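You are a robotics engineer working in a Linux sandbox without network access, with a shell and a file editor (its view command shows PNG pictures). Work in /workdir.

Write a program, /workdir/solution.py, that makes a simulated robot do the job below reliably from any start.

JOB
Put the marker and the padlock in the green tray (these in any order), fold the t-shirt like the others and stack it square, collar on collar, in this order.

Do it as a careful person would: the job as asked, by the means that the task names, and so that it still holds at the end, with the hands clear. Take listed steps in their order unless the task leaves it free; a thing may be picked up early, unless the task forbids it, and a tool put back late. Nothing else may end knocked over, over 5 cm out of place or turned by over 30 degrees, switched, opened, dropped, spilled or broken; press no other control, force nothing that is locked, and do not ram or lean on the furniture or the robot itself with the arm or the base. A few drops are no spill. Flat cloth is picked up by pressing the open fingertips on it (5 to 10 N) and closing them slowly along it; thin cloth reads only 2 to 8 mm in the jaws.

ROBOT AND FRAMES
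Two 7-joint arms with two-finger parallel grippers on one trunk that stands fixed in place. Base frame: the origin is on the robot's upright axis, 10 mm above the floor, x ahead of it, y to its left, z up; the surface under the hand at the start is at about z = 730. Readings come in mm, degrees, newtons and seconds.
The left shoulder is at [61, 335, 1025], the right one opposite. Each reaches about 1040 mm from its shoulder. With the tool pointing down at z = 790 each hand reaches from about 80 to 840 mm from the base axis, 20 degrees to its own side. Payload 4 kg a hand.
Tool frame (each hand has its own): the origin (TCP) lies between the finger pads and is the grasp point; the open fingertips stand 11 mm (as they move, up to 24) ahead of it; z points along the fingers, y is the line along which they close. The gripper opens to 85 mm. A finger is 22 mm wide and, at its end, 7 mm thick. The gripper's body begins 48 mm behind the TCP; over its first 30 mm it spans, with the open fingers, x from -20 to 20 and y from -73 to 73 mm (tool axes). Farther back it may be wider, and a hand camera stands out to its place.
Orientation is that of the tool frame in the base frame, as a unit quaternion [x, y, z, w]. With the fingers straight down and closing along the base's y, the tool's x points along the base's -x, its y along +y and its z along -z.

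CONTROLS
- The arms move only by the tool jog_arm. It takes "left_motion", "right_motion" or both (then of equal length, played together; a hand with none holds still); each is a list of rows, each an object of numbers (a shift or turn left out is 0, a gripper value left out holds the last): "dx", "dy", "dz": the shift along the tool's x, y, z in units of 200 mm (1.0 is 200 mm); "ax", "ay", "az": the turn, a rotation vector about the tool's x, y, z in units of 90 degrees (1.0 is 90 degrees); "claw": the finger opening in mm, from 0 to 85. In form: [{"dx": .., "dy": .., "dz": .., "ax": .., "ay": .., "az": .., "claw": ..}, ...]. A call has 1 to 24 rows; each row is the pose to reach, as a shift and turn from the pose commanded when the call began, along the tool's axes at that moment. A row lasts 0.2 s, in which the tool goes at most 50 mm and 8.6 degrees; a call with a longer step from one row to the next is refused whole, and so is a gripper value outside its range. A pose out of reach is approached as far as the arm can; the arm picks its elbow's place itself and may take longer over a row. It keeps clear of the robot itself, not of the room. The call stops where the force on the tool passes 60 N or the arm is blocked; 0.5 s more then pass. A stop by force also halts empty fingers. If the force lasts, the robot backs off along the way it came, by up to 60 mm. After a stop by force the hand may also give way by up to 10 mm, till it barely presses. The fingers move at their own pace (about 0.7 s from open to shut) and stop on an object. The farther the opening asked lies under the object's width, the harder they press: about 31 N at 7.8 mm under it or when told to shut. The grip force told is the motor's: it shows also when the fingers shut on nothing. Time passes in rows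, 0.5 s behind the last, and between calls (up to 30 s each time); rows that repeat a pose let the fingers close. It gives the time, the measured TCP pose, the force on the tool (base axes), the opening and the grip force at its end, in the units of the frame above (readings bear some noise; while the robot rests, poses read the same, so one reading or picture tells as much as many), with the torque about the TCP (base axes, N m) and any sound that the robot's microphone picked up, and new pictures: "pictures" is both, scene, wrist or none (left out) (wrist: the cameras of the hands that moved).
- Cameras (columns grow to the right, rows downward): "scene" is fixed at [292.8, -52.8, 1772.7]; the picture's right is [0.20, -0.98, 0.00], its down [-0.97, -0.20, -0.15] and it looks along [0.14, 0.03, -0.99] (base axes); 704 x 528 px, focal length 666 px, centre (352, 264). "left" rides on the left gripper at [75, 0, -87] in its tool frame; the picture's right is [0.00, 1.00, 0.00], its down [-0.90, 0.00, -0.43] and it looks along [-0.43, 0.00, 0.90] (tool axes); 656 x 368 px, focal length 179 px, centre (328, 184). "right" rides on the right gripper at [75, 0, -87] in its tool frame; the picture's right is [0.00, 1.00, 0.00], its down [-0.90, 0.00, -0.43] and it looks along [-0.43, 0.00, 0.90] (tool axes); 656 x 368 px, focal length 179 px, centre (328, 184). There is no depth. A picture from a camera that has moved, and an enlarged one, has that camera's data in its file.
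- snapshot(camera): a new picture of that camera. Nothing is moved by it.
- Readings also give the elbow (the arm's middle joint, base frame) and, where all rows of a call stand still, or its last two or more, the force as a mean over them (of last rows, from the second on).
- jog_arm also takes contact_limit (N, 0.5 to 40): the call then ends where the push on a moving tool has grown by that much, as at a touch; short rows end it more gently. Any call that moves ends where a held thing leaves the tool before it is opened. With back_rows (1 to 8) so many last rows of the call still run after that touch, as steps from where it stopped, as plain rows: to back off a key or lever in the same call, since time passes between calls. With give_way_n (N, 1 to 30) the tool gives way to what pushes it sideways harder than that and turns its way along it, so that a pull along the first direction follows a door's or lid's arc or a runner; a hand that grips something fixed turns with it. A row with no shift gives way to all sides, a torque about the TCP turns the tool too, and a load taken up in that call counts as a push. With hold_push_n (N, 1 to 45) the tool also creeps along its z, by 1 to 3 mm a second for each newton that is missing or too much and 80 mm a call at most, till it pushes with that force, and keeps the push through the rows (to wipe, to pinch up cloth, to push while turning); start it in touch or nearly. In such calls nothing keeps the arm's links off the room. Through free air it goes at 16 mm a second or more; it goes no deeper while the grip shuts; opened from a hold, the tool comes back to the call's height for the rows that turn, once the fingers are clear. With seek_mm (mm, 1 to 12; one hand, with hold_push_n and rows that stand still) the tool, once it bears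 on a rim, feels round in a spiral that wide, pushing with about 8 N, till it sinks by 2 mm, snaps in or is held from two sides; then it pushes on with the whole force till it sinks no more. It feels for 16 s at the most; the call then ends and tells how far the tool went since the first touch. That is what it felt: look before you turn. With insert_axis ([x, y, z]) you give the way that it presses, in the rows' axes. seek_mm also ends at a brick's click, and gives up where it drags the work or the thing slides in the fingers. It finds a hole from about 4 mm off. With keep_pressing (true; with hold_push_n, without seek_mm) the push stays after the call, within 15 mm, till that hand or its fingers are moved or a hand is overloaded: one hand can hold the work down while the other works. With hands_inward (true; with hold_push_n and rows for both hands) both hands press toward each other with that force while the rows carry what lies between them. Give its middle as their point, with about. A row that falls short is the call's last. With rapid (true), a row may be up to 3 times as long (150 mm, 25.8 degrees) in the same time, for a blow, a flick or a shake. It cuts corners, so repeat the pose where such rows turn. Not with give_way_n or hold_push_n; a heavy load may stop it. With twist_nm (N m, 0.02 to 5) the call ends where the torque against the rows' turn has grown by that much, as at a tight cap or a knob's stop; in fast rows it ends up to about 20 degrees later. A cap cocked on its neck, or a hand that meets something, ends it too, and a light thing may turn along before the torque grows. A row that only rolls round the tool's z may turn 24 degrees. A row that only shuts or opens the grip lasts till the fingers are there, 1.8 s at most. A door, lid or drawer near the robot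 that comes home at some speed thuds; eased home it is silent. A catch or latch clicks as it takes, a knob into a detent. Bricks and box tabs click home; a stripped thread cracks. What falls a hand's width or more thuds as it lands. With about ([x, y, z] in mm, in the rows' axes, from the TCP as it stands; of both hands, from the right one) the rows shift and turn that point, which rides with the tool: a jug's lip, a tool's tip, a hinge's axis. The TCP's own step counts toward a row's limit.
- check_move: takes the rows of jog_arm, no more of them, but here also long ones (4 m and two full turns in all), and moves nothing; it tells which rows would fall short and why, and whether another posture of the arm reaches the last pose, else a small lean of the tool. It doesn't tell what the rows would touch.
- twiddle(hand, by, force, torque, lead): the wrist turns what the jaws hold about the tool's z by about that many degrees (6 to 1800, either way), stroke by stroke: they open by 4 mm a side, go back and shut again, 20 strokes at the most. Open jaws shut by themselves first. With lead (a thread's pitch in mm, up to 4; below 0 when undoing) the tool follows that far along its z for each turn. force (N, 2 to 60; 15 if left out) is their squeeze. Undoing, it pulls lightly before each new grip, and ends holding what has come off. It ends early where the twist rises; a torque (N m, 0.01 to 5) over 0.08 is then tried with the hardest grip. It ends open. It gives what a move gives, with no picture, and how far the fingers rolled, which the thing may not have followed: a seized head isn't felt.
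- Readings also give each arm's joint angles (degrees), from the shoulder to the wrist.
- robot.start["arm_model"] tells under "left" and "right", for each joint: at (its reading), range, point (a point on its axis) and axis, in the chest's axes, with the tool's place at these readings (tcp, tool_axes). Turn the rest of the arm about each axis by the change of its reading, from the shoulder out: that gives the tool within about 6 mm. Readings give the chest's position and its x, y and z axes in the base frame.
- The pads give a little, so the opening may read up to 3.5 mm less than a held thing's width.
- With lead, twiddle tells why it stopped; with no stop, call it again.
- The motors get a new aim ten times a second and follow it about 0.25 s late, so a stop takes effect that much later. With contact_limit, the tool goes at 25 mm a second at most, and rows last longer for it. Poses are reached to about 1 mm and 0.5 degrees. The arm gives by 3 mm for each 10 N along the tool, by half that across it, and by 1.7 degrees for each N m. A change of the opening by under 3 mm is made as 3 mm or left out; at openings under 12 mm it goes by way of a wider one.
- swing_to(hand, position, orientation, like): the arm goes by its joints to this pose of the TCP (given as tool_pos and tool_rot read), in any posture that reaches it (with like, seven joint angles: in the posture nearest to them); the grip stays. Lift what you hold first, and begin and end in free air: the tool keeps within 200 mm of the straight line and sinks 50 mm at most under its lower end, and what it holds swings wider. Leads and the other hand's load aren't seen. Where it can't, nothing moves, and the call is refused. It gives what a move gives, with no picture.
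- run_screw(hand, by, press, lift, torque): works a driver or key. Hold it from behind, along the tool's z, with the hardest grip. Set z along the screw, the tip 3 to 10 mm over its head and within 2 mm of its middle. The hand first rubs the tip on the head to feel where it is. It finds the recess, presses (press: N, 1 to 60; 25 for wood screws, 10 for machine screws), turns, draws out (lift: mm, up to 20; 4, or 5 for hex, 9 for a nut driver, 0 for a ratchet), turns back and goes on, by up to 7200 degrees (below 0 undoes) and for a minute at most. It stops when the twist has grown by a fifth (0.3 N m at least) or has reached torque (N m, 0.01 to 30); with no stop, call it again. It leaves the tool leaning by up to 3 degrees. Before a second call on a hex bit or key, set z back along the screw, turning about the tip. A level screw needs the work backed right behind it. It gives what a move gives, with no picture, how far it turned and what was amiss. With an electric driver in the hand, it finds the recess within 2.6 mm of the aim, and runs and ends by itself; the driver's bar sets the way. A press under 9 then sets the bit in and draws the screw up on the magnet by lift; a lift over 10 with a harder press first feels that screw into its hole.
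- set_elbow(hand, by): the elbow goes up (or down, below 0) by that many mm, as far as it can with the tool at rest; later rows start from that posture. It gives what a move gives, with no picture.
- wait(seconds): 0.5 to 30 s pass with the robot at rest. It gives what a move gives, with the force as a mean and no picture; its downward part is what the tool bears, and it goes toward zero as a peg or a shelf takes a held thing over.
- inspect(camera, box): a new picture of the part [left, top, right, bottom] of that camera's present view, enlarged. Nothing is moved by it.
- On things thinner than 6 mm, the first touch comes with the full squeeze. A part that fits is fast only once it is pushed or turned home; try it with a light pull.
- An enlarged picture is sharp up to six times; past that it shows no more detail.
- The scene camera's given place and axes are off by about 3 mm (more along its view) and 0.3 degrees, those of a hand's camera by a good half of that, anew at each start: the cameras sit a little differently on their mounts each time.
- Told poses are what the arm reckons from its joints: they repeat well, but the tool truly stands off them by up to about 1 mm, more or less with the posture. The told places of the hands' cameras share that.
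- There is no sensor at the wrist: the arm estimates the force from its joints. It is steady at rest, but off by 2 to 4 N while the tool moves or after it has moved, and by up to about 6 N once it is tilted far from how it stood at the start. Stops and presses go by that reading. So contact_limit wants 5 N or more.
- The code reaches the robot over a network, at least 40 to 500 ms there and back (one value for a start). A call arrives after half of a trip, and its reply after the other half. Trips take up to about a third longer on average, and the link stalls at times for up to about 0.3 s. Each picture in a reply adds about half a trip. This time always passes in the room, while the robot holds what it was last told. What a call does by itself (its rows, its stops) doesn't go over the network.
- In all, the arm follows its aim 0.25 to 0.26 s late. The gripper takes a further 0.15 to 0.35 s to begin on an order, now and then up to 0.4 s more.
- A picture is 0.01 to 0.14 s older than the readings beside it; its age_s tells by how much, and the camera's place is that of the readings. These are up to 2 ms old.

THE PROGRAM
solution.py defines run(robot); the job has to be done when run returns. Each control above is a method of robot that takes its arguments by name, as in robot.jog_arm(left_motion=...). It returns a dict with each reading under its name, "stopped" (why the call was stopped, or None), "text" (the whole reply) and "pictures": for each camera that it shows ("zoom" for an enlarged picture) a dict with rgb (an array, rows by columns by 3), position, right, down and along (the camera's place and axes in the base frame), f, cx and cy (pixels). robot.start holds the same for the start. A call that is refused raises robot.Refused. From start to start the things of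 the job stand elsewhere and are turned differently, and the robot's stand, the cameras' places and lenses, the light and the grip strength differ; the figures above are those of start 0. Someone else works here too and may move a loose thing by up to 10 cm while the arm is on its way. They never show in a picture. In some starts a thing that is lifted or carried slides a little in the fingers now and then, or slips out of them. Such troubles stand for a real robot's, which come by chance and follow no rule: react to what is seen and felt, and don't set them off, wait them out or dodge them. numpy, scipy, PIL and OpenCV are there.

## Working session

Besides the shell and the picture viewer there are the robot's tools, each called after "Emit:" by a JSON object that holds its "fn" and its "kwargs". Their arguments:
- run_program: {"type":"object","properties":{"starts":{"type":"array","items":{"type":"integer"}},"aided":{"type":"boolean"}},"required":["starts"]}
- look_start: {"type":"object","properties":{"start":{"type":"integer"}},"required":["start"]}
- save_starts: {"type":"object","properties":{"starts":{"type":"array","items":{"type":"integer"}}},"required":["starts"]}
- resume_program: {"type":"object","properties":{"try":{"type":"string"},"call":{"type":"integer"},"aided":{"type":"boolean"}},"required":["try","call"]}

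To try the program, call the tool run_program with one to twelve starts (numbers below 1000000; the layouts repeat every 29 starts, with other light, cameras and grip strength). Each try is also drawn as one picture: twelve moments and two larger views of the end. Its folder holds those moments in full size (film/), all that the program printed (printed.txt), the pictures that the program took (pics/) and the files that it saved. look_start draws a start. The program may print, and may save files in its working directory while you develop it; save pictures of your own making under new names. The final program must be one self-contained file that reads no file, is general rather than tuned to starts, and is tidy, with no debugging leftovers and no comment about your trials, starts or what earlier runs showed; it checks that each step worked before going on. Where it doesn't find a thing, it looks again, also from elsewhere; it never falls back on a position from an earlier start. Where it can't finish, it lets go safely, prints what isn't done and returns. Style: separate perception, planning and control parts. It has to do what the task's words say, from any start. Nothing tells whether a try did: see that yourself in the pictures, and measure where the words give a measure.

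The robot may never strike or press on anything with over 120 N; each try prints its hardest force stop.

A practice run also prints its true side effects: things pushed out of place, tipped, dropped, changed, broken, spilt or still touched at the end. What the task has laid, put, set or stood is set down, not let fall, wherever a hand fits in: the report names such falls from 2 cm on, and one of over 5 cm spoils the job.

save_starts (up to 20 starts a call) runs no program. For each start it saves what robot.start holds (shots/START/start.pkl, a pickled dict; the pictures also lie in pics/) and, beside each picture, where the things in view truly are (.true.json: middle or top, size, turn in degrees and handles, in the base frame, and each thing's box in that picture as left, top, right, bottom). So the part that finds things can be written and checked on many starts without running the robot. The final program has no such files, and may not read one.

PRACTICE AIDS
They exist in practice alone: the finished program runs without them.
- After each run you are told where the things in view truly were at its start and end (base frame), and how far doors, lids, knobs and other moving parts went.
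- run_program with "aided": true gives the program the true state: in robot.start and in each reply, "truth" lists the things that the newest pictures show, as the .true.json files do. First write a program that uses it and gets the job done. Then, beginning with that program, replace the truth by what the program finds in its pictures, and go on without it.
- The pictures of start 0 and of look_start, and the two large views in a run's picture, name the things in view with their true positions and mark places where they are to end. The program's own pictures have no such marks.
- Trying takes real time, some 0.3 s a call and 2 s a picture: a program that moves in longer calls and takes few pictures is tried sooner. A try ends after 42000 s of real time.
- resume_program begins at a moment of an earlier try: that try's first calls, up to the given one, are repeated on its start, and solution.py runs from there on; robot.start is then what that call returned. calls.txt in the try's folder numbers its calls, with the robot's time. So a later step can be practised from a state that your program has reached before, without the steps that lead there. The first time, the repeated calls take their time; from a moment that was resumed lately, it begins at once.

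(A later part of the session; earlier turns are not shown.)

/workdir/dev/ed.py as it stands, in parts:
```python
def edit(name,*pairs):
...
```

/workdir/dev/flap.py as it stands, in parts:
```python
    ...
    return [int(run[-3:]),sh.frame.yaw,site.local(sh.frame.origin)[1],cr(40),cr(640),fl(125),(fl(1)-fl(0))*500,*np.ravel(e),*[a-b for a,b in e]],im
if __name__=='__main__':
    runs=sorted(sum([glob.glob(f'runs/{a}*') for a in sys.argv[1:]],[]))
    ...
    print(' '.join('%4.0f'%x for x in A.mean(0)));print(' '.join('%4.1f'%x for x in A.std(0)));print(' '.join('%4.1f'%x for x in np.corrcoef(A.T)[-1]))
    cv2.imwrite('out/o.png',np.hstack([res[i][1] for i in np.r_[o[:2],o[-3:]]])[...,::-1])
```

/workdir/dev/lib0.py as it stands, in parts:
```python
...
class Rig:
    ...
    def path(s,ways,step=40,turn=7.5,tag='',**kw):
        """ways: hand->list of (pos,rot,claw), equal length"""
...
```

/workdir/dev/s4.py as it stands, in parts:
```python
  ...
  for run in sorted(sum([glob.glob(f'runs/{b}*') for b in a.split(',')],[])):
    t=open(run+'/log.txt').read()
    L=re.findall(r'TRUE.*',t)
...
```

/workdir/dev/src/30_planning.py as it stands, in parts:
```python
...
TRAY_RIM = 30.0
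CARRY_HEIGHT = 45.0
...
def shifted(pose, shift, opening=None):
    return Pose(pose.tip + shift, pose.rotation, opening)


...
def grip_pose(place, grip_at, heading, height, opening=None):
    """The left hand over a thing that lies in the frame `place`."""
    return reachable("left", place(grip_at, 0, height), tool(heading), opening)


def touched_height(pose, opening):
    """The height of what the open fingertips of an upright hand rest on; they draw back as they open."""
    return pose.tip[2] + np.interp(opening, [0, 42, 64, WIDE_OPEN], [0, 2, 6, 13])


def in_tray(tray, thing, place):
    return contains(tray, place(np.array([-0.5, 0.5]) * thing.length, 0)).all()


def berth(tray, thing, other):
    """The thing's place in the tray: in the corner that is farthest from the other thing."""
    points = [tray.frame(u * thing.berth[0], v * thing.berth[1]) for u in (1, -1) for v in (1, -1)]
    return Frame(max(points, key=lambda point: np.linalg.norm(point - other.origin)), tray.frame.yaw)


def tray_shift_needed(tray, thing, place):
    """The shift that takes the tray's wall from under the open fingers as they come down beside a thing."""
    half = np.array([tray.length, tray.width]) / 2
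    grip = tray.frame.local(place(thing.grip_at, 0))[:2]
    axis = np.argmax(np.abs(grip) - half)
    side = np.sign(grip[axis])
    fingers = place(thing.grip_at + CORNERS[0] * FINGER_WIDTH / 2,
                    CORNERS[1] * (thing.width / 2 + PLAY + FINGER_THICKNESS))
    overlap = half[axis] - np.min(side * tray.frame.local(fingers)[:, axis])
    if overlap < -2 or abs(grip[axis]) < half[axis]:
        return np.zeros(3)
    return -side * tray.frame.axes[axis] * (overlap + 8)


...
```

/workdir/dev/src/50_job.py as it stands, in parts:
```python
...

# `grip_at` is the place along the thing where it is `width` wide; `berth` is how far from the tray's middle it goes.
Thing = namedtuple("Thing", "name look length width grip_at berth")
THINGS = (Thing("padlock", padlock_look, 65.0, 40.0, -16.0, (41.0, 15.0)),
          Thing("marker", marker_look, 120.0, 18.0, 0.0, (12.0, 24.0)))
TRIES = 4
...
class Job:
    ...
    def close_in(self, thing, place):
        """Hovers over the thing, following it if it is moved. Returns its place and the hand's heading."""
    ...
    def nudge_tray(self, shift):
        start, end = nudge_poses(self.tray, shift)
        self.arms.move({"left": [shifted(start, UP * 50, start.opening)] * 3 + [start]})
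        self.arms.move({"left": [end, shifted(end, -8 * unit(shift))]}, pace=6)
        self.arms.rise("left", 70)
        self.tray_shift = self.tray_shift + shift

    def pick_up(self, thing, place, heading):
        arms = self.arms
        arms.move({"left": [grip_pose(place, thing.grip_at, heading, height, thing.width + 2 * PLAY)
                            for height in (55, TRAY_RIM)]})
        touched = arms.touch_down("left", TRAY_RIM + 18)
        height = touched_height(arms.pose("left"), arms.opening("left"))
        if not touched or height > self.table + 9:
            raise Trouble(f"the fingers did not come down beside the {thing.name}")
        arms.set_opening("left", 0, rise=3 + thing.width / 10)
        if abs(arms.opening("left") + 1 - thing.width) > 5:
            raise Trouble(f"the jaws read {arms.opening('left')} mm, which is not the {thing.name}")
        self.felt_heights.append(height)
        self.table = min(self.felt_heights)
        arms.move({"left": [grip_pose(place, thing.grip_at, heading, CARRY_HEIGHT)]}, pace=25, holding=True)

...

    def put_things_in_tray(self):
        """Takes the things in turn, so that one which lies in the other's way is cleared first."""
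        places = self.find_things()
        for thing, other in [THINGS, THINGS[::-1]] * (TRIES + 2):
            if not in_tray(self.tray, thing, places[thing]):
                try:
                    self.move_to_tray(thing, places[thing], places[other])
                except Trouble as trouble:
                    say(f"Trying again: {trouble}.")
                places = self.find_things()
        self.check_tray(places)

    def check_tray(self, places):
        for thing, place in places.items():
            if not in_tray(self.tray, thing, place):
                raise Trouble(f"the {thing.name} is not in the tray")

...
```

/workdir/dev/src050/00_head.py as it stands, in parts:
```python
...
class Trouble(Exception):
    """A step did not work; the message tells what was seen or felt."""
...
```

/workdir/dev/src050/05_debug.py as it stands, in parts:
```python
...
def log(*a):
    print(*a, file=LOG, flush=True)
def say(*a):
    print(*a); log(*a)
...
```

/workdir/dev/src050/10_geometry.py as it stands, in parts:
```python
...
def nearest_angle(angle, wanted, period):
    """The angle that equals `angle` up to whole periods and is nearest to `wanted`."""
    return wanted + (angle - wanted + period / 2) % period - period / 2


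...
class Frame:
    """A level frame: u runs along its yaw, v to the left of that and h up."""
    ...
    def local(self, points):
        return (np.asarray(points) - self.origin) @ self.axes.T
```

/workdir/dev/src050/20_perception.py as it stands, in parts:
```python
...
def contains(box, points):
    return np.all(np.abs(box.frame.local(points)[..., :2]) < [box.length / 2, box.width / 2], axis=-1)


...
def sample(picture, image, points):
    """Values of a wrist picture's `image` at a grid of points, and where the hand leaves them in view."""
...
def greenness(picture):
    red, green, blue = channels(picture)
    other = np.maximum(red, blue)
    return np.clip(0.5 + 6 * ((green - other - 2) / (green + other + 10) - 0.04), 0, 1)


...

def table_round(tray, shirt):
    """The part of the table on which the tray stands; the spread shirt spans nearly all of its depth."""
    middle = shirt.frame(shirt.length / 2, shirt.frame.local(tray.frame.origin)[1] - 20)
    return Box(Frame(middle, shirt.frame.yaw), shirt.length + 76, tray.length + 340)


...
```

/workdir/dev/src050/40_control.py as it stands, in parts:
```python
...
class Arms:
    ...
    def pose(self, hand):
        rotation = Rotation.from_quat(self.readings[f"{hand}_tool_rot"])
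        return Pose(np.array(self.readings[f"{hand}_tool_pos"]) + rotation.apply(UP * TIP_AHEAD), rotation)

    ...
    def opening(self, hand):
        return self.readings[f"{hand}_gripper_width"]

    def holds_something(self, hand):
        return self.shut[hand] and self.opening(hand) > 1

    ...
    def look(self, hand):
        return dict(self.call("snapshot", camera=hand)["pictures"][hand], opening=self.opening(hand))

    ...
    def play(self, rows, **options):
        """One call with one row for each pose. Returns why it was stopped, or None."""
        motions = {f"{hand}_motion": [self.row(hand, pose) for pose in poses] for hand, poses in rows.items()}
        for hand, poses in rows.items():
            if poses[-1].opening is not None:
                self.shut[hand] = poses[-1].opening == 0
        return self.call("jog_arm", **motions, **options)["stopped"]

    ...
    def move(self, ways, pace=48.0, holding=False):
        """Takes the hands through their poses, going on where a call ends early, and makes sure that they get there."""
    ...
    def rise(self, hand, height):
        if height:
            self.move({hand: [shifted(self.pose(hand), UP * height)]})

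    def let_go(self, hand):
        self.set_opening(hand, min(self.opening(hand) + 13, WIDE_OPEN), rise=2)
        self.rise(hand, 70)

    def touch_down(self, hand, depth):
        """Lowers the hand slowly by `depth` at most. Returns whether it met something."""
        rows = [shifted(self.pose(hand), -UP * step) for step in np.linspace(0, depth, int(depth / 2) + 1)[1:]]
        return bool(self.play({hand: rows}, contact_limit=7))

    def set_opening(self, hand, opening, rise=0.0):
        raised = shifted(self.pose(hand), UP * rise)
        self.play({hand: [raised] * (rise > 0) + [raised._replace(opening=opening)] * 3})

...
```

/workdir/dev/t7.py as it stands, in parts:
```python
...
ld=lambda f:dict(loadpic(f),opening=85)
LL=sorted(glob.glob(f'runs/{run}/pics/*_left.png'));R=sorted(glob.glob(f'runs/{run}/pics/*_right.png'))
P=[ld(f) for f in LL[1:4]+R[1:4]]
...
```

```bash
cd /workdir; cat dev/ed.py; cat > /tmp/e.py <<'E'
import sys;sys.path[:0]=['dev']
from ed import edit
edit('20_perception',
('''def table_round(tray, shirt):''','''def find_held_end(picture, tip, ahead):
    """How far a thing that is held over the tray hides its green, from the fingertips along `ahead`."""
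    distances = np.arange(0.0, 131.0)
    green = sample(picture, greenness(picture), tip + distances[:, None, None] * ahead)[0].ravel() > 0.5
    clear = np.convolve(green, np.ones(6), "valid") == 6
    return distances[np.argmax(clear) if clear.any() else -1]


def table_round(tray, shirt):'''))
edit('30_planning',
('''def in_tray(tray, thing, place):
    return contains(tray, place(np.array([-0.5, 0.5]) * thing.length, 0)).all()


def berth(tray, thing, other):
    """The thing's place in the tray: in the corner that is farthest from the other thing."""
    points = [tray.frame(u * thing.berth[0], v * thing.berth[1]) for u in (1, -1) for v in (1, -1)]
    return Frame(max(points, key=lambda point: np.linalg.norm(point - other.origin)), tray.frame.yaw)
''','''def share_over_tray(tray, thing, place):
    """How much of the thing's length lies over the tray, from 0 to 1."""
    return contains(tray, place(np.linspace(-0.5, 0.5, 9) * thing.length, 0)).mean()


def berth(tray, thing, other):
    """Where the thing's middle is to lie: toward the tray's corner that is farthest from the other thing."""
    points = [tray.frame(u * thing.berth[0], v * thing.berth[1]) for u in (1, -1) for v in (1, -1)]
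    return max(points, key=lambda point: np.linalg.norm(point - other.origin))
'''))
edit('40_control',
('''        rows = [shifted(self.pose(hand), -UP * step) for step in np.linspace(0, depth, int(depth / 2) + 1)[1:]]
        return bool(self.play({hand: rows}, contact_limit=7))
''','''        steps = np.linspace(0, depth, min(int(depth / 2), self.MOST_ROWS) + 1)[1:]
        return bool(self.play({hand: [shifted(self.pose(hand), -UP * step) for step in steps]}, contact_limit=7))
'''))
s=open('dev/src/50_job.py').read()
a=s.index('    def pick_up(');b=s.index('    def put_things_in_tray')
new='''    def grip(self, thing, place, heading):
        """Shuts the jaws on the thing, which may be propped on the tray's rim. Returns the height at which they did."""
        arms = self.arms
        propped = TRAY_RIM if share_over_tray(self.tray, thing, place) else 0
        arms.move({"left": [grip_pose(place, thing.grip_at, heading, propped + height, thing.width + 2 * PLAY)
                            for height in (55, TRAY_RIM)]})
        touched = arms.touch_down("left", propped + TRAY_RIM + 18)
        level = touched_height(arms.pose("left"), arms.opening("left"))
        log("level", level - self.table, propped)  #DBG
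        if not touched or level > self.table + propped + 9:
            raise Trouble(f"the fingers did not come down beside the {thing.name}")
        arms.set_opening("left", 0, rise=3 + thing.width / 10)
        reading = arms.opening("left")
        if abs(reading + 1 - thing.width) > 5:
            arms.let_go("left")
            raise Trouble(f"the jaws read {reading} mm, which is not the {thing.name}")
        if not propped:
            self.felt_heights.append(level)
            self.table = min(self.felt_heights)
        return level

    def carry_to_tray(self, thing, level, heading):
        """Carries the held thing low over the table. Returns how far ahead of its planned seat it sits in the hand."""
        arms = self.arms
        tray = Frame([*self.tray.frame.origin[:2], level], heading)
        arms.move({"left": [shifted(arms.pose("left"), UP * CARRY_HEIGHT)]}, pace=25, holding=True)
        arms.move({"left": [grip_pose(tray, -0.3 * self.tray.length, heading, CARRY_HEIGHT)]}, holding=True)
        tip, rotation, _ = arms.pose("left")
        offset = find_held_end(arms.look("left"), tip, rotation.apply([1, 0, 0])) - thing.body / 2
        say(thing.name, "offset", offset)  #DBG
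        if abs(offset) > 35:
            raise Trouble(f"the {thing.name} is held only by its end")
        return offset

    def set_down(self, thing, place, heading):
        """Lowers the held thing till it rests, in the frame `place`, and lets go."""
        arms = self.arms
        arms.move({"left": [grip_pose(place, thing.grip_at, heading, height)
                            for height in (CARRY_HEIGHT, CARRY_HEIGHT, TRAY_RIM + 6)]}, holding=True)
        touched = arms.touch_down("left", arms.pose("left").tip[2] - self.table + 8)
        log("rest", place.local(arms.pose("left").tip)[2])  #DBG
        if not touched or place.local(arms.pose("left").tip)[2] > TRAY_RIM - 6:
            raise Trouble(f"the {thing.name} did not come to rest where it should")
        arms.let_go("left")

    def move_to_tray(self, thing, place, other):
        """One attempt. If it fails with the thing in the hand, the thing is put back."""
        arms = self.arms
        place, heading = self.close_in(thing, place)
        shift = tray_shift_needed(self.tray, thing, place)
        if shift.any() and np.linalg.norm(self.tray_shift + shift) < 45:
            say("nudge", shift)  #DBG
            self.nudge_tray(shift)
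            return
        place = spoil(thing, place)  #DBG
        along_tray = nearest_angle(self.tray.frame.yaw, heading / 2 - 20, 180)
        try:
            level = self.grip(thing, place, heading)
            place = Frame([*place.origin[:2], level], place.yaw)
            offset = self.carry_to_tray(thing, level, along_tray)
            offset = spoil_offset(thing, offset)  #DBG
            aim = Frame([*berth(self.tray, thing, other)[:2], level], along_tray)(-offset, 0)
            self.set_down(thing, Frame(aim, place.yaw - heading + along_tray), along_tray)
        except Trouble:
            arms.rise("left", max(CARRY_HEIGHT - place.local(arms.pose("left").tip)[2], 0))
            if arms.holds_something("left"):
                self.set_down(thing, place, heading)
            raise

'''
s=s[:a]+new+s[b:]
s=s.replace('''# `grip_at` is the place along the thing where it is `width` wide; `berth` is how far from the tray's middle it goes.
Thing = namedtuple("Thing", "name look length width grip_at berth")
THINGS = (Thing("padlock", padlock_look, 65.0, 40.0, -16.0, (41.0, 15.0)),
          Thing("marker", marker_look, 120.0, 18.0, 0.0, (12.0, 24.0)))''','''# A thing's solid part is `body` long and `width` wide, with its middle at `grip_at` along the thing.
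# `berth` is how far from the tray's middle the thing is to lie.
Thing = namedtuple("Thing", "name look length body width grip_at berth")
THINGS = (Thing("padlock", padlock_look, 65.0, 34.0, 40.0, -16.0, (41.0, 15.0)),
          Thing("marker", marker_look, 120.0, 120.0, 18.0, 0.0, (12.0, 24.0)))''')
s=s.replace('if not in_tray(self.tray, thing, places[thing]):','if share_over_tray(self.tray, thing, places[thing]) < 1:').replace('if not in_tray(self.tray, thing, place):','if share_over_tray(self.tray, thing, place) < 1:')
open('dev/src/50_job.py','w').write(s)
open('dev/src/05_debug.py','a').write('''
SPOIL = {}; SPOIL_OFFSET = {}
def spoil(thing, place):
    return Frame(place(SPOIL.pop(thing.name, 0), 0), place.yaw)
def spoil_offset(thing, offset):
    return offset + SPOIL_OFFSET.pop(thing.name, 0)

''')
E
python /tmp/e.py; python dev/final.py; ls shots | tr '\n' ' '; head -c 600 dev/hooks.py
```

```text
def edit(name,*pairs):
    p='/workdir/dev/src/'+name;s=open(p).read()
    for x in pairs:
        if len(x)==2:
            assert s.count(x[0])==1,(s.count(x[0]),x[0]);s=s.replace(*x)
        else:
            a=s.index(x[0]);b=s.index(x[1],a) if x[1] else len(s);s=s[:a]+x[2]+s[b:]
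    open(p,'w').write(s)
undefined set()
unused {None, '__init__', 'run', '_', '__call__'}
1134 lines; long: []
0 1 10 11 12 13 14 15 16 17 18 19 2 20 21 22 23 24 25 26 27 28 3 31 36 39 4 41 46 5 53 6 60 65 68 7 70 75 8 82 9 
def put_at(job, thing, target):
    places = job.find_things()
    place, heading = job.close_in(thing, places[thing])
    job.pick_up(thing, place, heading)
    job.set_down(thing, target, place.yaw - heading)
def h_wall(job):
    job.survey(); job.find_things(); t = job.tray.frame
    for k, u, v, yaw in SETUP:
        try: put_at(job, THINGS[k], Frame(t(u, v), t.yaw + yaw))
        except Trouble as e: say("setup", e); job.arms.rise("left", 60)
    if PUSH: job.nudge_tray(t(*PUSH) - t.origin); job.tray_shift = np.zeros(3)
    say("set up")
    job.put_things_in_tray()
PAT = [(12, -20), (3,Traceback (most recent call last):
  File "/tmp/e.py", line 3, in <module>
    edit('20_perception',
    ~~~~^^^^^^^^^^^^^^^^^
    ('''def table_round(tray, shirt):''','''def find_held_end(picture, tip, ahead):
    ^^^^^^^^^^^^^^^^^^^^^^^^^^^^^^^^^^^^^^^^^^^^^^^^^^^^^^^^^^^^^^^^^^^^^^^^^^^^^^^
    ...<6 lines>...
    
    
    def table_round(tray, shirt):'''))
    ^^^^^^^^^^^^^^^^^^^^^^^^^^^^^^^^^^
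  File "/workdir/dev/ed.py", line 2, in edit
    p='/workdir/dev/src/'+name;s=open(p).read()
                                 ~~~~^^^
FileNotFoundError: [Errno 2] No such file or directory: '/workdir/dev/src/20_perception'
```

```bash
cd /workdir; sed -i "s/edit('20_perception'/edit('20_perception.py'/; s/edit('30_planning'/edit('30_planning.py'/; s/edit('40_control'/edit('40_control.py'/" /tmp/e.py; python /tmp/e.py; cat > /tmp/e2.py <<'E'
import sys;sys.path[:0]=['dev']
from ed import edit
edit('50_job.py',
('''    def set_down(self, thing, place, heading):
        """Lowers the held thing till it rests, in the frame `place`, and lets go."""''','''    def lower(self, thing, place, heading):
        """Lowers the held thing into the frame `place`. Returns whether it came to rest there."""'''),
('''        if not touched or place.local(arms.pose("left").tip)[2] > TRAY_RIM - 6:
            raise Trouble(f"the {thing.name} did not come to rest where it should")
        arms.let_go("left")
''','''        return touched and place.local(arms.pose("left").tip)[2] < TRAY_RIM - 6
'''),
('''            self.set_down(thing, Frame(aim, place.yaw - heading + along_tray), along_tray)
''','''            if not self.lower(thing, Frame(aim, place.yaw - heading + along_tray), along_tray):
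                raise Trouble(f"the {thing.name} did not come to rest inside the tray")
            arms.let_go("left")
'''),
('''                self.set_down(thing, place, heading)
''','''                self.lower(thing, place, heading)
                arms.let_go("left")
'''))
E
python /tmp/e2.py; python dev/final.py; python dev/build.py "{(0,1,2,3,4,5,6,7,8,9,10,11):dict(CLOTH=False),(2,):dict(SPOIL=dict(marker=25,padlock=-12)),(3,):dict(SPOIL=dict(marker=-25,padlock=14)),(4,):dict(SPOIL=dict(marker=60,padlock=-22)),(5,):dict(SPOIL=dict(marker=-62,padlock=22)),(6,):dict(SPOIL=dict(marker=45)),(7,):dict(SPOIL=dict(marker=-33))}"
```

```text
undefined set()
unused {None, '__call__', '_', '__init__', 'run'}
1162 lines; long: []
```

Emit:
{"fn": "run_program", "kwargs": {"starts": [0,1,2,3,4,5,6,7,8,9,10,11], "aided": true}}

```text
start 0: the program ran to its end; ended at 94 s after 47 calls; force stops 0; side effects: none; picture: runs/052_start0/film.png
truly, at the start (base frame, mm): marker middle [413.0, 58.0, 740.0], turned -25.0 degrees; finds top [553.0, 100.0, 734.0], turned -91.0 degrees; padlock middle [413.0, 250.0, 738.0], turned -57.0 degrees; blue t-shirt middle [683.0, -291.0, 733.0], its own corners (two of the hem, then the upper outer ends) [[313.0, -536.0, 732.0], [319.0, -39.0, 732.0], [870.0, 68.0, 732.0], [861.0, -656.0, 732.0]], the middle of its top edge [997.0, -295.0, 732.0], 100% lying open; green tray middle [553.0, 100.0, 745.0], turned -91.0 degrees
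truly, at the end (base frame, mm): marker middle [529.0, 91.0, 744.0], turned -90.0 degrees; finds top [553.0, 100.0, 734.0], turned -91.0 degrees; padlock middle [568.0, 139.0, 742.0], turned -180.0 degrees; blue t-shirt middle [683.0, -291.0, 733.0], its own corners (two of the hem, then the upper outer ends) [[313.0, -536.0, 732.0], [319.0, -39.0, 732.0], [870.0, 68.0, 732.0], [861.0, -656.0, 732.0]], the middle of its top edge [997.0, -295.0, 732.0], 100% lying open; green tray middle [553.0, 100.0, 745.0], turned -91.0 degrees
{'CLOTH': False}
padlock offset -2.0
marker offset 1.0

start 1: the program ran to its end; ended at 93 s after 47 calls; force stops 0; side effects: none; picture: runs/052_start1/film.png
truly, at the start (base frame, mm): marker middle [473.0, 297.0, 743.0], turned -158.0 degrees; finds top [528.0, 100.0, 737.0], turned -93.0 degrees; padlock middle [325.0, 147.0, 741.0], turned -35.0 degrees; blue t-shirt middle [643.0, -297.0, 736.0], its own corners (two of the hem, then the upper outer ends) [[264.0, -526.0, 735.0], [289.0, -30.0, 735.0], [843.0, 56.0, 735.0], [807.0, -667.0, 735.0]], the middle of its top edge [956.0, -312.0, 735.0], 100% lying open; green tray middle [528.0, 100.0, 748.0], turned -93.0 degrees
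truly, at the end (base frame, mm): marker middle [506.0, 115.0, 747.0], turned 87.0 degrees; finds top [528.0, 100.0, 737.0], turned -93.0 degrees; padlock middle [542.0, 65.0, 745.0], turned -3.0 degrees; blue t-shirt middle [643.0, -297.0, 736.0], its own corners (two of the hem, then the upper outer ends) [[264.0, -526.0, 735.0], [289.0, -30.0, 735.0], [843.0, 56.0, 735.0], [807.0, -667.0, 735.0]], the middle of its top edge [956.0, -312.0, 735.0], 100% lying open; green tray middle [528.0, 100.0, 748.0], turned -93.0 degrees
{'CLOTH': False}
padlock offset -5.0
marker offset 3.0

start 2: the program ran to its end; ended at 93 s after 47 calls; force stops 0; side effects: none; picture: runs/052_start2/film.png
truly, at the start (base frame, mm): marker middle [364.0, -14.0, 743.0], turned 15.0 degrees; finds top [543.0, 91.0, 738.0], turned -84.0 degrees; padlock middle [404.0, 234.0, 742.0], turned 116.0 degrees; blue t-shirt middle [717.0, -283.0, 736.0], its own corners (two of the hem, then the upper outer ends) [[377.0, -568.0, 736.0], [326.0, -73.0, 736.0], [861.0, 96.0, 735.0], [935.0, -625.0, 735.0]], the middle of its top edge [1028.0, -251.0, 735.0], 100% lying open; green tray middle [543.0, 91.0, 749.0], turned -84.0 degrees
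truly, at the end (base frame, mm): marker middle [517.0, 97.0, 747.0], turned -84.0 degrees; finds top [543.0, 91.0, 738.0], turned -84.0 degrees; padlock middle [554.0, 127.0, 746.0], turned 6.0 degrees; blue t-shirt middle [717.0, -283.0, 736.0], its own corners (two of the hem, then the upper outer ends) [[377.0, -568.0, 736.0], [326.0, -73.0, 736.0], [861.0, 96.0, 735.0], [935.0, -625.0, 735.0]], the middle of its top edge [1028.0, -251.0, 735.0], 100% lying open; green tray middle [543.0, 91.0, 749.0], turned -84.0 degrees
{'CLOTH': False, 'SPOIL': {'marker': 25, 'padlock': -12}}
padlock offset -17.0
marker offset -2.0

start 3: the program ran to its end; ended at 99 s after 47 calls; force stops 0; side effects: none; picture: runs/052_start3/film.png
truly, at the start (base frame, mm): marker middle [382.0, 4.0, 751.0], turned 7.0 degrees; finds top [581.0, 47.0, 745.0], turned -97.0 degrees; padlock middle [512.0, 231.0, 749.0], turned 52.0 degrees; blue t-shirt middle [668.0, -356.0, 743.0], its own corners (two of the hem, then the upper outer ends) [[273.0, -559.0, 743.0], [333.0, -65.0, 743.0], [892.0, -19.0, 743.0], [805.0, -738.0, 742.0]], the middle of its top edge [978.0, -394.0, 743.0], 100% lying open; green tray middle [581.0, 47.0, 756.0], turned -97.0 degrees
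truly, at the end (base frame, mm): marker middle [554.0, 42.0, 755.0], turned -97.0 degrees; finds top [581.0, 47.0, 745.0], turned -97.0 degrees; padlock middle [603.0, 83.0, 753.0], turned -8.0 degrees; blue t-shirt middle [668.0, -356.0, 743.0], its own corners (two of the hem, then the upper outer ends) [[273.0, -559.0, 743.0], [333.0, -65.0, 743.0], [892.0, -19.0, 743.0], [805.0, -738.0, 742.0]], the middle of its top edge [978.0, -394.0, 743.0], 100% lying open; green tray middle [581.0, 47.0, 756.0], turned -97.0 degrees
{'CLOTH': False, 'SPOIL': {'marker': -25, 'padlock': 14}}
padlock offset 9.0
marker offset 26.0

start 4: the program ran to its end; ended at 123 s after 55 calls; force stops 0; side effects: none; picture: runs/052_start4/film.png
truly, at the start (base frame, mm): marker middle [391.0, 90.0, 754.0], turned 2.0 degrees; finds top [548.0, 136.0, 749.0], turned -92.0 degrees; padlock middle [430.0, 198.0, 753.0], turned 48.0 degrees; blue t-shirt middle [667.0, -259.0, 747.0], its own corners (two of the hem, then the upper outer ends) [[290.0, -493.0, 747.0], [310.0, 4.0, 747.0], [864.0, 95.0, 746.0], [834.0, -629.0, 746.0]], the middle of its top edge [980.0, -273.0, 746.0], 100% lying open; green tray middle [548.0, 136.0, 760.0], turned -92.0 degrees
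truly, at the end (base frame, mm): marker middle [523.0, 125.0, 758.0], turned -93.0 degrees; finds top [550.0, 135.0, 749.0], turned -93.0 degrees; padlock middle [564.0, 181.0, 757.0], turned -4.0 degrees; blue t-shirt middle [667.0, -259.0, 747.0], its own corners (two of the hem, then the upper outer ends) [[290.0, -493.0, 747.0], [310.0, 4.0, 747.0], [864.0, 95.0, 746.0], [834.0, -629.0, 746.0]], the middle of its top edge [980.0, -273.0, 746.0], 100% lying open; green tray middle [550.0, 135.0, 760.0], turned -93.0 degrees; folded blue t-shirt middle [444.0, -691.0, 774.0], turned -93.0 degrees
{'CLOTH': False, 'SPOIL': {'marker': 60, 'padlock': -22}}
padlock offset -17.0
Trying again: what was held slipped out of the fingers.
marker offset 4.0

start 5: the program ran to its end; ended at 245 s after 128 calls; force stops 0; side effects: none; picture: runs/052_start5/film.png
truly, at the start (base frame, mm): marker middle [364.0, 292.0, 743.0], turned -151.0 degrees; finds top [514.0, 214.0, 738.0], turned -90.0 degrees; padlock middle [398.0, 140.0, 742.0], turned -86.0 degrees; blue t-shirt middle [651.0, -175.0, 736.0], its own corners (two of the hem, then the upper outer ends) [[285.0, -426.0, 736.0], [282.0, 71.0, 736.0], [831.0, 188.0, 735.0], [836.0, -536.0, 735.0]], the middle of its top edge [964.0, -173.0, 735.0], 100% lying open; green tray middle [514.0, 214.0, 749.0], turned -90.0 degrees
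truly, at the end (base frame, mm): marker middle [491.0, 244.0, 760.0], turned 89.0 degrees; finds top [512.0, 214.0, 738.0], turned -89.0 degrees; padlock middle [529.0, 178.0, 746.0], turned -177.0 degrees; blue t-shirt middle [651.0, -175.0, 736.0], its own corners (two of the hem, then the upper outer ends) [[285.0, -426.0, 736.0], [282.0, 71.0, 736.0], [831.0, 188.0, 735.0], [836.0, -536.0, 735.0]], the middle of its top edge [964.0, -173.0, 735.0], 100% lying open; green tray middle [512.0, 214.0, 749.0], turned -89.0 degrees; folded blue t-shirt middle [457.0, -612.0, 763.0], turned -86.0 degrees; folded blue t-shirt middle [472.0, -603.0, 743.0], turned -88.0 degrees
{'CLOTH': False, 'SPOIL': {'marker': -62, 'padlock': 22}}
padlock offset -17.0
marker offset -59.0
Trying again: the marker is held only by its end.
marker offset 31.0
Trying again: the marker did not come to rest inside the tray.
marker offset 31.0
Trying again: the marker did not come to rest inside the tray.
marker offset 29.0
Trying again: the marker did not come to rest inside the tray.
marker offset 30.0
marker offset 30.0

start 6: the program ran to its end; ended at 119 s after 61 calls; force stops 0; side effects: none; picture: runs/052_start6/film.png
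truly, at the start (base frame, mm): marker middle [335.0, 127.0, 750.0], turned -10.0 degrees; finds top [522.0, 230.0, 745.0], turned -85.0 degrees; padlock middle [356.0, 250.0, 749.0], turned 133.0 degrees; blue t-shirt middle [688.0, -148.0, 743.0], its own corners (two of the hem, then the upper outer ends) [[341.0, -426.0, 743.0], [302.0, 70.0, 743.0], [841.0, 227.0, 742.0], [898.0, -495.0, 742.0]], the middle of its top edge [1000.0, -124.0, 742.0], 100% lying open; green tray middle [522.0, 230.0, 756.0], turned -85.0 degrees
truly, at the end (base frame, mm): marker middle [500.0, 217.0, 754.0], turned -86.0 degrees; finds top [522.0, 230.0, 745.0], turned -85.0 degrees; padlock middle [535.0, 265.0, 753.0], turned 4.0 degrees; blue t-shirt middle [688.0, -148.0, 743.0], its own corners (two of the hem, then the upper outer ends) [[341.0, -426.0, 743.0], [302.0, 70.0, 743.0], [841.0, 227.0, 742.0], [898.0, -495.0, 742.0]], the middle of its top edge [1000.0, -124.0, 742.0], 100% lying open; green tray middle [522.0, 230.0, 756.0], turned -85.0 degrees; folded blue t-shirt middle [516.0, -598.0, 770.0], turned -85.0 degrees; folded blue t-shirt middle [533.0, -592.0, 750.0], turned -87.0 degrees
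{'CLOTH': False, 'SPOIL': {'marker': 45}}
padlock offset -10.0
marker offset -42.0
Trying again: the marker is held only by its end.
marker offset 3.0

start 7: the program ran to its end; ended at 139 s after 62 calls; force stops 0; side effects: none; picture: runs/052_start7/film.png
truly, at the start (base frame, mm): marker middle [364.0, 250.0, 750.0], turned 7.0 degrees; finds top [531.0, 302.0, 745.0], turned -86.0 degrees; padlock middle [400.0, 337.0, 749.0], turned 138.0 degrees; blue t-shirt middle [691.0, -78.0, 743.0], its own corners (two of the hem, then the upper outer ends) [[341.0, -350.0, 743.0], [308.0, 146.0, 743.0], [849.0, 295.0, 742.0], [897.0, -427.0, 742.0]], the middle of its top edge [1004.0, -57.0, 742.0], 100% lying open; green tray middle [531.0, 302.0, 756.0], turned -86.0 degrees
truly, at the end (base frame, mm): marker middle [496.0, 290.0, 755.0], turned -86.0 degrees; finds top [531.0, 303.0, 745.0], turned -86.0 degrees; padlock middle [541.0, 351.0, 753.0], turned -176.0 degrees; blue t-shirt middle [691.0, -78.0, 743.0], its own corners (two of the hem, then the upper outer ends) [[341.0, -350.0, 743.0], [308.0, 146.0, 743.0], [849.0, 295.0, 742.0], [897.0, -427.0, 742.0]], the middle of its top edge [1004.0, -57.0, 742.0], 100% lying open; folded blue t-shirt middle [517.0, -520.0, 770.0], turned -87.0 degrees; folded blue t-shirt middle [534.0, -516.0, 750.0], turned -89.0 degrees; green tray middle [531.0, 303.0, 756.0], turned -86.0 degrees
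{'CLOTH': False, 'SPOIL': {'marker': -33}}
padlock offset -9.0
marker offset 39.0
Trying again: the marker is held only by its end.
marker offset 2.0

start 8: the program ran to its end; ended at 90 s after 47 calls; force stops 0; side effects: none; picture: runs/052_start8/film.png
truly, at the start (base frame, mm): marker middle [450.0, 163.0, 750.0], turned -1.0 degrees; finds top [611.0, 155.0, 744.0], turned -97.0 degrees; padlock middle [503.0, 260.0, 748.0], turned -59.0 degrees; blue t-shirt middle [698.0, -249.0, 742.0], its own corners (two of the hem, then the upper outer ends) [[304.0, -451.0, 742.0], [363.0, 43.0, 742.0], [923.0, 89.0, 742.0], [836.0, -630.0, 741.0]], the middle of its top edge [1009.0, -286.0, 742.0], 100% lying open; green tray middle [611.0, 155.0, 755.0], turned -97.0 degrees
truly, at the end (base frame, mm): marker middle [584.0, 146.0, 754.0], turned -97.0 degrees; finds top [611.0, 155.0, 744.0], turned -97.0 degrees; padlock middle [629.0, 191.0, 752.0], turned 173.0 degrees; blue t-shirt middle [698.0, -249.0, 742.0], its own corners (two of the hem, then the upper outer ends) [[304.0, -451.0, 742.0], [363.0, 43.0, 742.0], [923.0, 89.0, 742.0], [836.0, -630.0, 741.0]], the middle of its top edge [1009.0, -286.0, 742.0], 100% lying open; folded blue t-shirt middle [440.0, -652.0, 770.0], turned -96.0 degrees; green tray middle [611.0, 155.0, 755.0], turned -97.0 degrees; folded blue t-shirt middle [458.0, -649.0, 749.0], turned -98.0 degrees
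{'CLOTH': False}
padlock offset -4.0
marker offset 3.0

start 9: the program ran to its end; ended at 129 s after 61 calls; force stops 0; side effects: none; picture: runs/052_start9/film.png
truly, at the start (base frame, mm): marker middle [336.0, 145.0, 747.0], turned -19.0 degrees; finds top [475.0, 200.0, 741.0], turned -91.0 degrees; padlock middle [356.0, 383.0, 745.0], turned 61.0 degrees; blue t-shirt middle [602.0, -193.0, 740.0], its own corners (two of the hem, then the upper outer ends) [[229.0, -434.0, 739.0], [240.0, 64.0, 739.0], [792.0, 165.0, 739.0], [776.0, -559.0, 739.0]], the middle of its top edge [915.0, -200.0, 739.0], 100% lying open; green tray middle [475.0, 200.0, 752.0], turned -91.0 degrees
truly, at the end (base frame, mm): marker middle [500.0, 188.0, 751.0], turned -93.0 degrees; finds top [475.0, 200.0, 741.0], turned -91.0 degrees; padlock middle [460.0, 234.0, 749.0], turned -2.0 degrees; blue t-shirt middle [602.0, -193.0, 740.0], its own corners (two of the hem, then the upper outer ends) [[229.0, -434.0, 739.0], [240.0, 64.0, 739.0], [792.0, 165.0, 739.0], [776.0, -559.0, 739.0]], the middle of its top edge [915.0, -200.0, 739.0], 100% lying open; green tray middle [475.0, 200.0, 752.0], turned -91.0 degrees; folded blue t-shirt middle [396.0, -637.0, 767.0], turned -88.0 degrees; folded blue t-shirt middle [411.0, -630.0, 747.0], turned -91.0 degrees
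{'CLOTH': False}
Trying again: what was held slipped out of the fingers.
marker offset 2.0
padlock offset -9.0

start 10: the program ran to its end; ended at 112 s after 47 calls; force stops 0; side effects: none; picture: runs/052_start10/film.png
truly, at the start (base frame, mm): marker middle [359.0, 257.0, 742.0], turned 29.0 degrees; finds top [536.0, 299.0, 736.0], turned -89.0 degrees; padlock middle [346.0, 422.0, 740.0], turned -177.0 degrees; blue t-shirt middle [680.0, -88.0, 734.0], its own corners (two of the hem, then the upper outer ends) [[319.0, -345.0, 734.0], [308.0, 152.0, 734.0], [854.0, 278.0, 734.0], [871.0, -446.0, 734.0]], the middle of its top edge [993.0, -81.0, 734.0], 100% lying open; green tray middle [536.0, 299.0, 747.0], turned -89.0 degrees
truly, at the end (base frame, mm): marker middle [513.0, 286.0, 746.0], turned -89.0 degrees; finds top [536.0, 299.0, 736.0], turned -89.0 degrees; padlock middle [549.0, 346.0, 744.0], turned -178.0 degrees; blue t-shirt middle [680.0, -88.0, 734.0], its own corners (two of the hem, then the upper outer ends) [[319.0, -345.0, 734.0], [308.0, 152.0, 734.0], [854.0, 278.0, 734.0], [871.0, -446.0, 734.0]], the middle of its top edge [993.0, -81.0, 734.0], 100% lying open; folded blue t-shirt middle [488.0, -527.0, 762.0], turned -87.0 degrees; folded blue t-shirt middle [505.0, -521.0, 741.0], turned -90.0 degrees; green tray middle [536.0, 299.0, 747.0], turned -89.0 degrees
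{'CLOTH': False}
padlock offset -10.0
marker offset 2.0

start 11: the program ran to its end; ended at 112 s after 56 calls; force stops 0; side effects: none; picture: runs/052_start11/film.png
truly, at the start (base frame, mm): marker middle [388.0, 97.0, 741.0], turned 15.0 degrees; finds top [527.0, 163.0, 735.0], turned -90.0 degrees; padlock middle [376.0, 218.0, 739.0], turned -2.0 degrees; blue t-shirt middle [661.0, -228.0, 733.0], its own corners (two of the hem, then the upper outer ends) [[293.0, -475.0, 733.0], [295.0, 22.0, 733.0], [845.0, 134.0, 733.0], [842.0, -590.0, 732.0]], the middle of its top edge [974.0, -229.0, 733.0], 100% lying open; green tray middle [527.0, 163.0, 746.0], turned -90.0 degrees
truly, at the end (base frame, mm): marker middle [558.0, 153.0, 745.0], turned -95.0 degrees; finds top [527.0, 163.0, 735.0], turned -90.0 degrees; padlock middle [512.0, 199.0, 743.0], turned -1.0 degrees; blue t-shirt middle [661.0, -228.0, 733.0], its own corners (two of the hem, then the upper outer ends) [[293.0, -475.0, 733.0], [295.0, 22.0, 733.0], [845.0, 134.0, 733.0], [842.0, -590.0, 732.0]], the middle of its top edge [974.0, -229.0, 733.0], 100% lying open; green tray middle [527.0, 163.0, 746.0], turned -90.0 degrees; folded blue t-shirt middle [456.0, -676.0, 761.0], turned -89.0 degrees
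{'CLOTH': False}
Trying again: what was held slipped out of the fingers.
marker offset 1.0
padlock offset -7.0
```

```bash
cd /workdir; cat > dev/held.py <<'E'
import sys,glob;sys.path[:0]=['dev','.']
from common import *
def held(run):
    out=[]
    for d in sorted(glob.glob(f'runs/{run}_start*'),key=lambda s:int(s.split('start')[1])):
        L=[l for l in open(d+'/log.txt') if l[0].isdigit() and l.split()[1].startswith('look<')]
        F=sorted(glob.glob(d+'/pics/*_left.png')+glob.glob(d+'/pics/*_right.png'))[2:]
        assert len(L)==len(F),(len(L),len(F))
        out+=[f for l,f in zip(L,F) if 'carry_to' in l]
    return out
if __name__=='__main__':
    F=held(sys.argv[1]);T=[]
    for f in F:
        im=cv2.imread(f)[40:280,228:428].copy();cv2.putText(im,f.split('start')[1].replace('/pics/',' ')[:-9],(2,12),0,.45,(0,0,255),1);T.append(im)
    while len(T)%8:T.append(T[0]*0)
    cv2.imwrite('out/o.png',np.vstack([np.hstack(T[i:i+8]) for i in range(0,len(T),8)]))
E
python dev/held.py 052; for s in 4 9 11; do grep -B4 "Trying" runs/052_start$s/log.txt | cut -c1-200; done; grep -l "slipped" runs/0[0-4]*_start{4,9,11}/printed.txt
```

```text
level 0.26671484601490647 30.0
36 set_opening<grip<move_to_tray<put_things 4 t=82.4 wall 62  l[446.  92. 748.] F[ 0.  1. -1.] w18.8 q[ 37.  41.   8. 105. -10.  34. -27.]
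37 move<carry_to_tray<move_to_tray<put_thin 2 t=83.7 wall 63 stopped in row 2 (left hand): the held thing left the tool; the commanded pose is now the measured one l[446.  92. 794.] F[ 0. -0. -2.] w0.
    ! stopped in row 2 (left hand): the held thing left the tool; the commanded pose is now the measured one
Trying again: what was held slipped out of the fingers.
level 4.0333813052697 0
24 set_opening<grip<move_to_tray<put_things 4 t=52.2 wall 40  l[368. 377. 738.] F[-1.  1.  0.] w40.0 q[ -2.  34.   9. 132. -19.  16.  52.]
25 move<carry_to_tray<move_to_tray<put_thin 2 t=53.6 wall 41 stopped in row 2 (left hand): the held thing left the tool; the commanded pose is now the measured one l[368. 377. 783.] F[-1.  1.  0.] w0.
    ! stopped in row 2 (left hand): the held thing left the tool; the commanded pose is now the measured one
Trying again: what was held slipped out of the fingers.
22 set_opening<grip<move_to_tray<put_things 4 t=45.9 wall 34  l[374. 202. 732.] F[ 1.  1. -1.] w40.2 q[ 24.  36.   3. 127.  -5.  17.  71.]
23 move<carry_to_tray<move_to_tray<put_thin 2 t=47.0 wall 35 stopped in row 2 (left hand): the held thing left the tool; the commanded pose is now the measured one l[375. 202. 777.] F[-0.  0. -0.] w29
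    ! stopped in row 2 (left hand): the held thing left the tool; the commanded pose is now the measured one
24 move<lower<move_to_tray<put_things_in_tr 3 t=48.2 wall 36  l[374. 203. 767.] F[1. 0. 0.] w0.0 q[ 24.  30.   3. 126.  -4.  24.  70.]
Trying again: what was held slipped out of the fingers.
```

View /workdir/out/o.png

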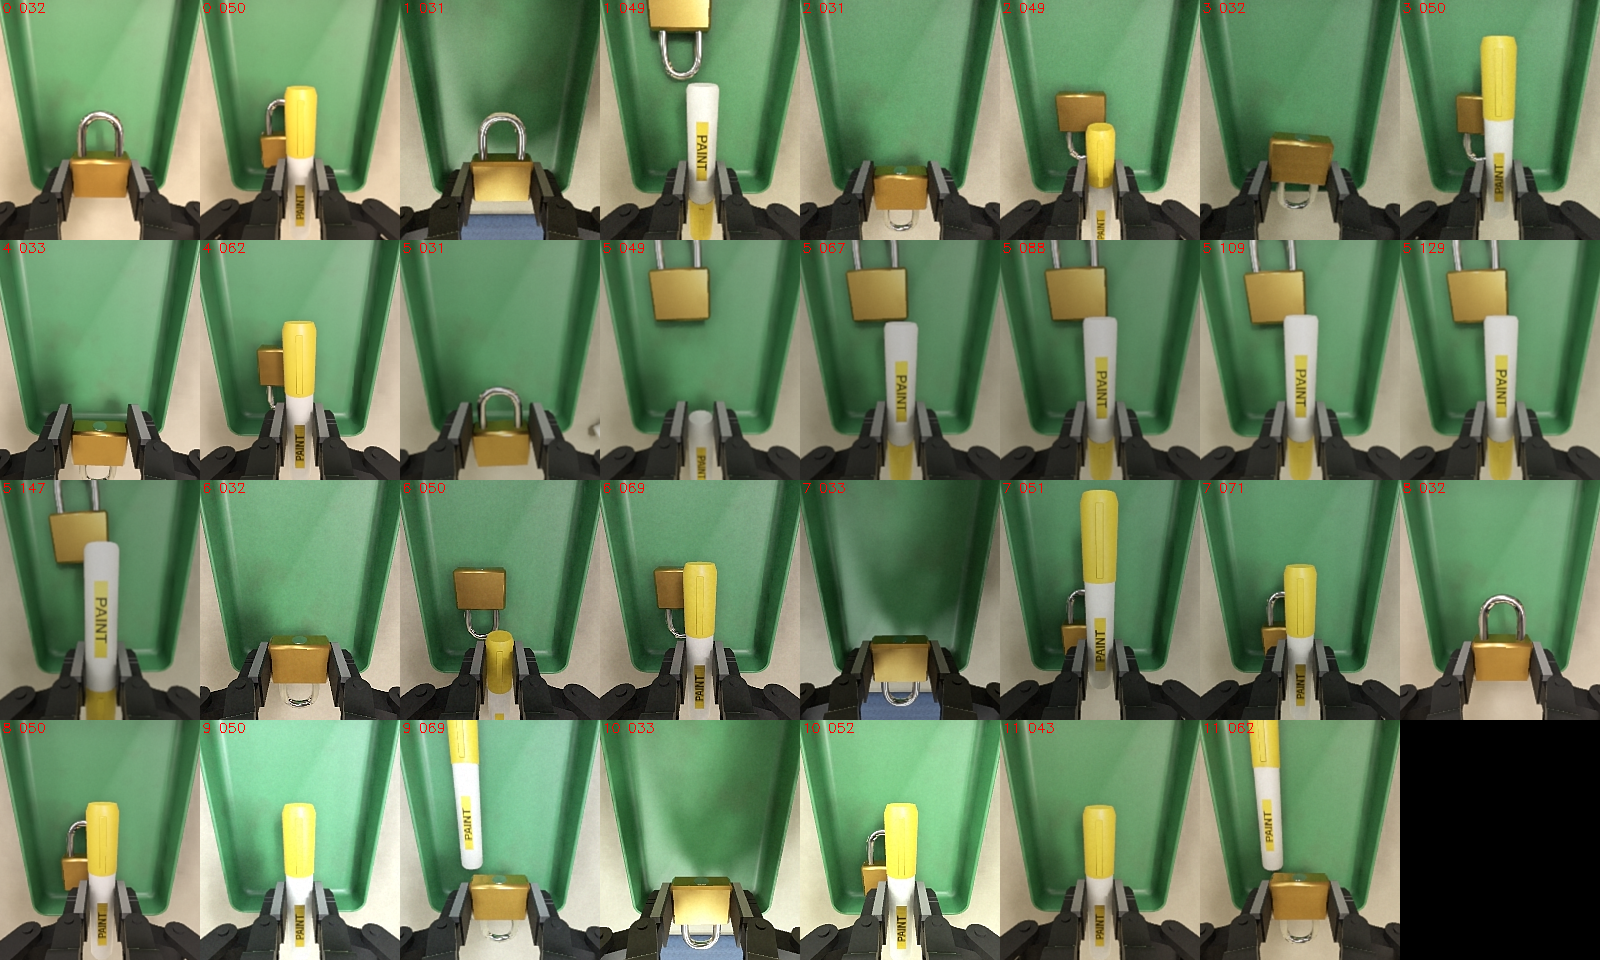

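```bash
cd /workdir; grep -c -i "slip\|left the tool" runs/0[0-4]*_start{9,11}/log.txt runs/0[0-4]*_start{9,11}/printed.txt 2>/dev/null| grep -v ":0"; cat > /tmp/e2.py <<'E'
import sys;sys.path[:0]=['dev']
from ed import edit
edit('20_perception.py',
('''    distances = np.arange(0.0, 131.0)
    green = sample(picture, greenness(picture), tip + distances[:, None, None] * ahead)[0].ravel() > 0.5
''','''    distances = np.arange(0.0, 131.0)
    axis = tip + UP * 8 + distances[:, None, None] * ahead
    green = sample(picture, greenness(picture), axis)[0].ravel() > 0.5
'''))
edit('30_planning.py',
('''def tray_shift_needed(''','''def backdrop(tray, goal):
    """Where a hand on its way to the frame `goal` has the tray's bare floor behind all that it holds."""
    aside = np.sign(goal.local(tray.frame.origin)[1])
    return Frame(goal(*(goal.local(tray.frame.origin)[:2] - 0.3 * np.array([tray.length, aside * tray.width]))), goal.yaw)


def tray_shift_needed('''))
edit('30_planning.py',
('''    aside = np.sign(goal.local''','''

def tray_shift_needed(''','''    u, v, _ = goal.local(tray.frame.origin)
    return Frame(goal(u - 0.3 * tray.length, v - np.sign(v) * 0.3 * tray.width), goal.yaw)
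'''))
edit('50_job.py',
('''    def carry_to_tray(self, thing, level, heading):''','''    def carry_to_tray(self, thing, goal):'''),
('''        tray = Frame([*self.tray.frame.origin[:2], level], heading)
''',''),
('''grip_pose(tray, -0.3 * self.tray.length, heading, CARRY_HEIGHT)''','''grip_pose(backdrop(self.tray, goal), 0, goal.yaw, CARRY_HEIGHT)'''),
('''        along_tray = nearest_angle(self.tray.frame.yaw, heading / 2 - 20, 180)
''','''        except Trouble:
            arms.rise("left", max(CARRY''','''        try:
            level = self.grip(thing, place, heading)
            place = Frame([*place.origin[:2], level], place.yaw)
            goal = Frame([*berth(self.tray, thing, other)[:2], level],
                         nearest_angle(self.tray.frame.yaw, heading / 2 - 20, 180))
            offset = self.carry_to_tray(thing, goal)
            offset = spoil_offset(thing, offset)  #DBG
            if not self.lower(thing, Frame(goal(-offset, 0), goal.yaw + place.yaw - heading), goal.yaw):
                raise Trouble(f"the {thing.name} did not come to rest inside the tray")
            arms.let_go("left")
'''))
E
python /tmp/e2.py; python dev/final.py; python dev/build.py "{(0,1,2,3,4,5,6,7,8,9,10,11):dict(CLOTH=False),(2,):dict(SPOIL=dict(marker=25,padlock=-12)),(5,):dict(SPOIL=dict(marker=-62,padlock=22)),(3,):dict(SPOIL=dict(marker=-30,padlock=14),SPOIL_OFFSET=dict(marker=-55,padlock=35)),(8,):dict(SPOIL=dict(marker=32,padlock=14),SPOIL_OFFSET=dict(marker=62,padlock=30)),(1,):dict(SPOIL=dict(marker=30,padlock=-10),SPOIL_OFFSET=dict(marker=-60,padlock=35))}"
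```

```text
undefined set()
unused {None, '__init__', '_', '__call__', 'run'}
1168 lines; long: []
```

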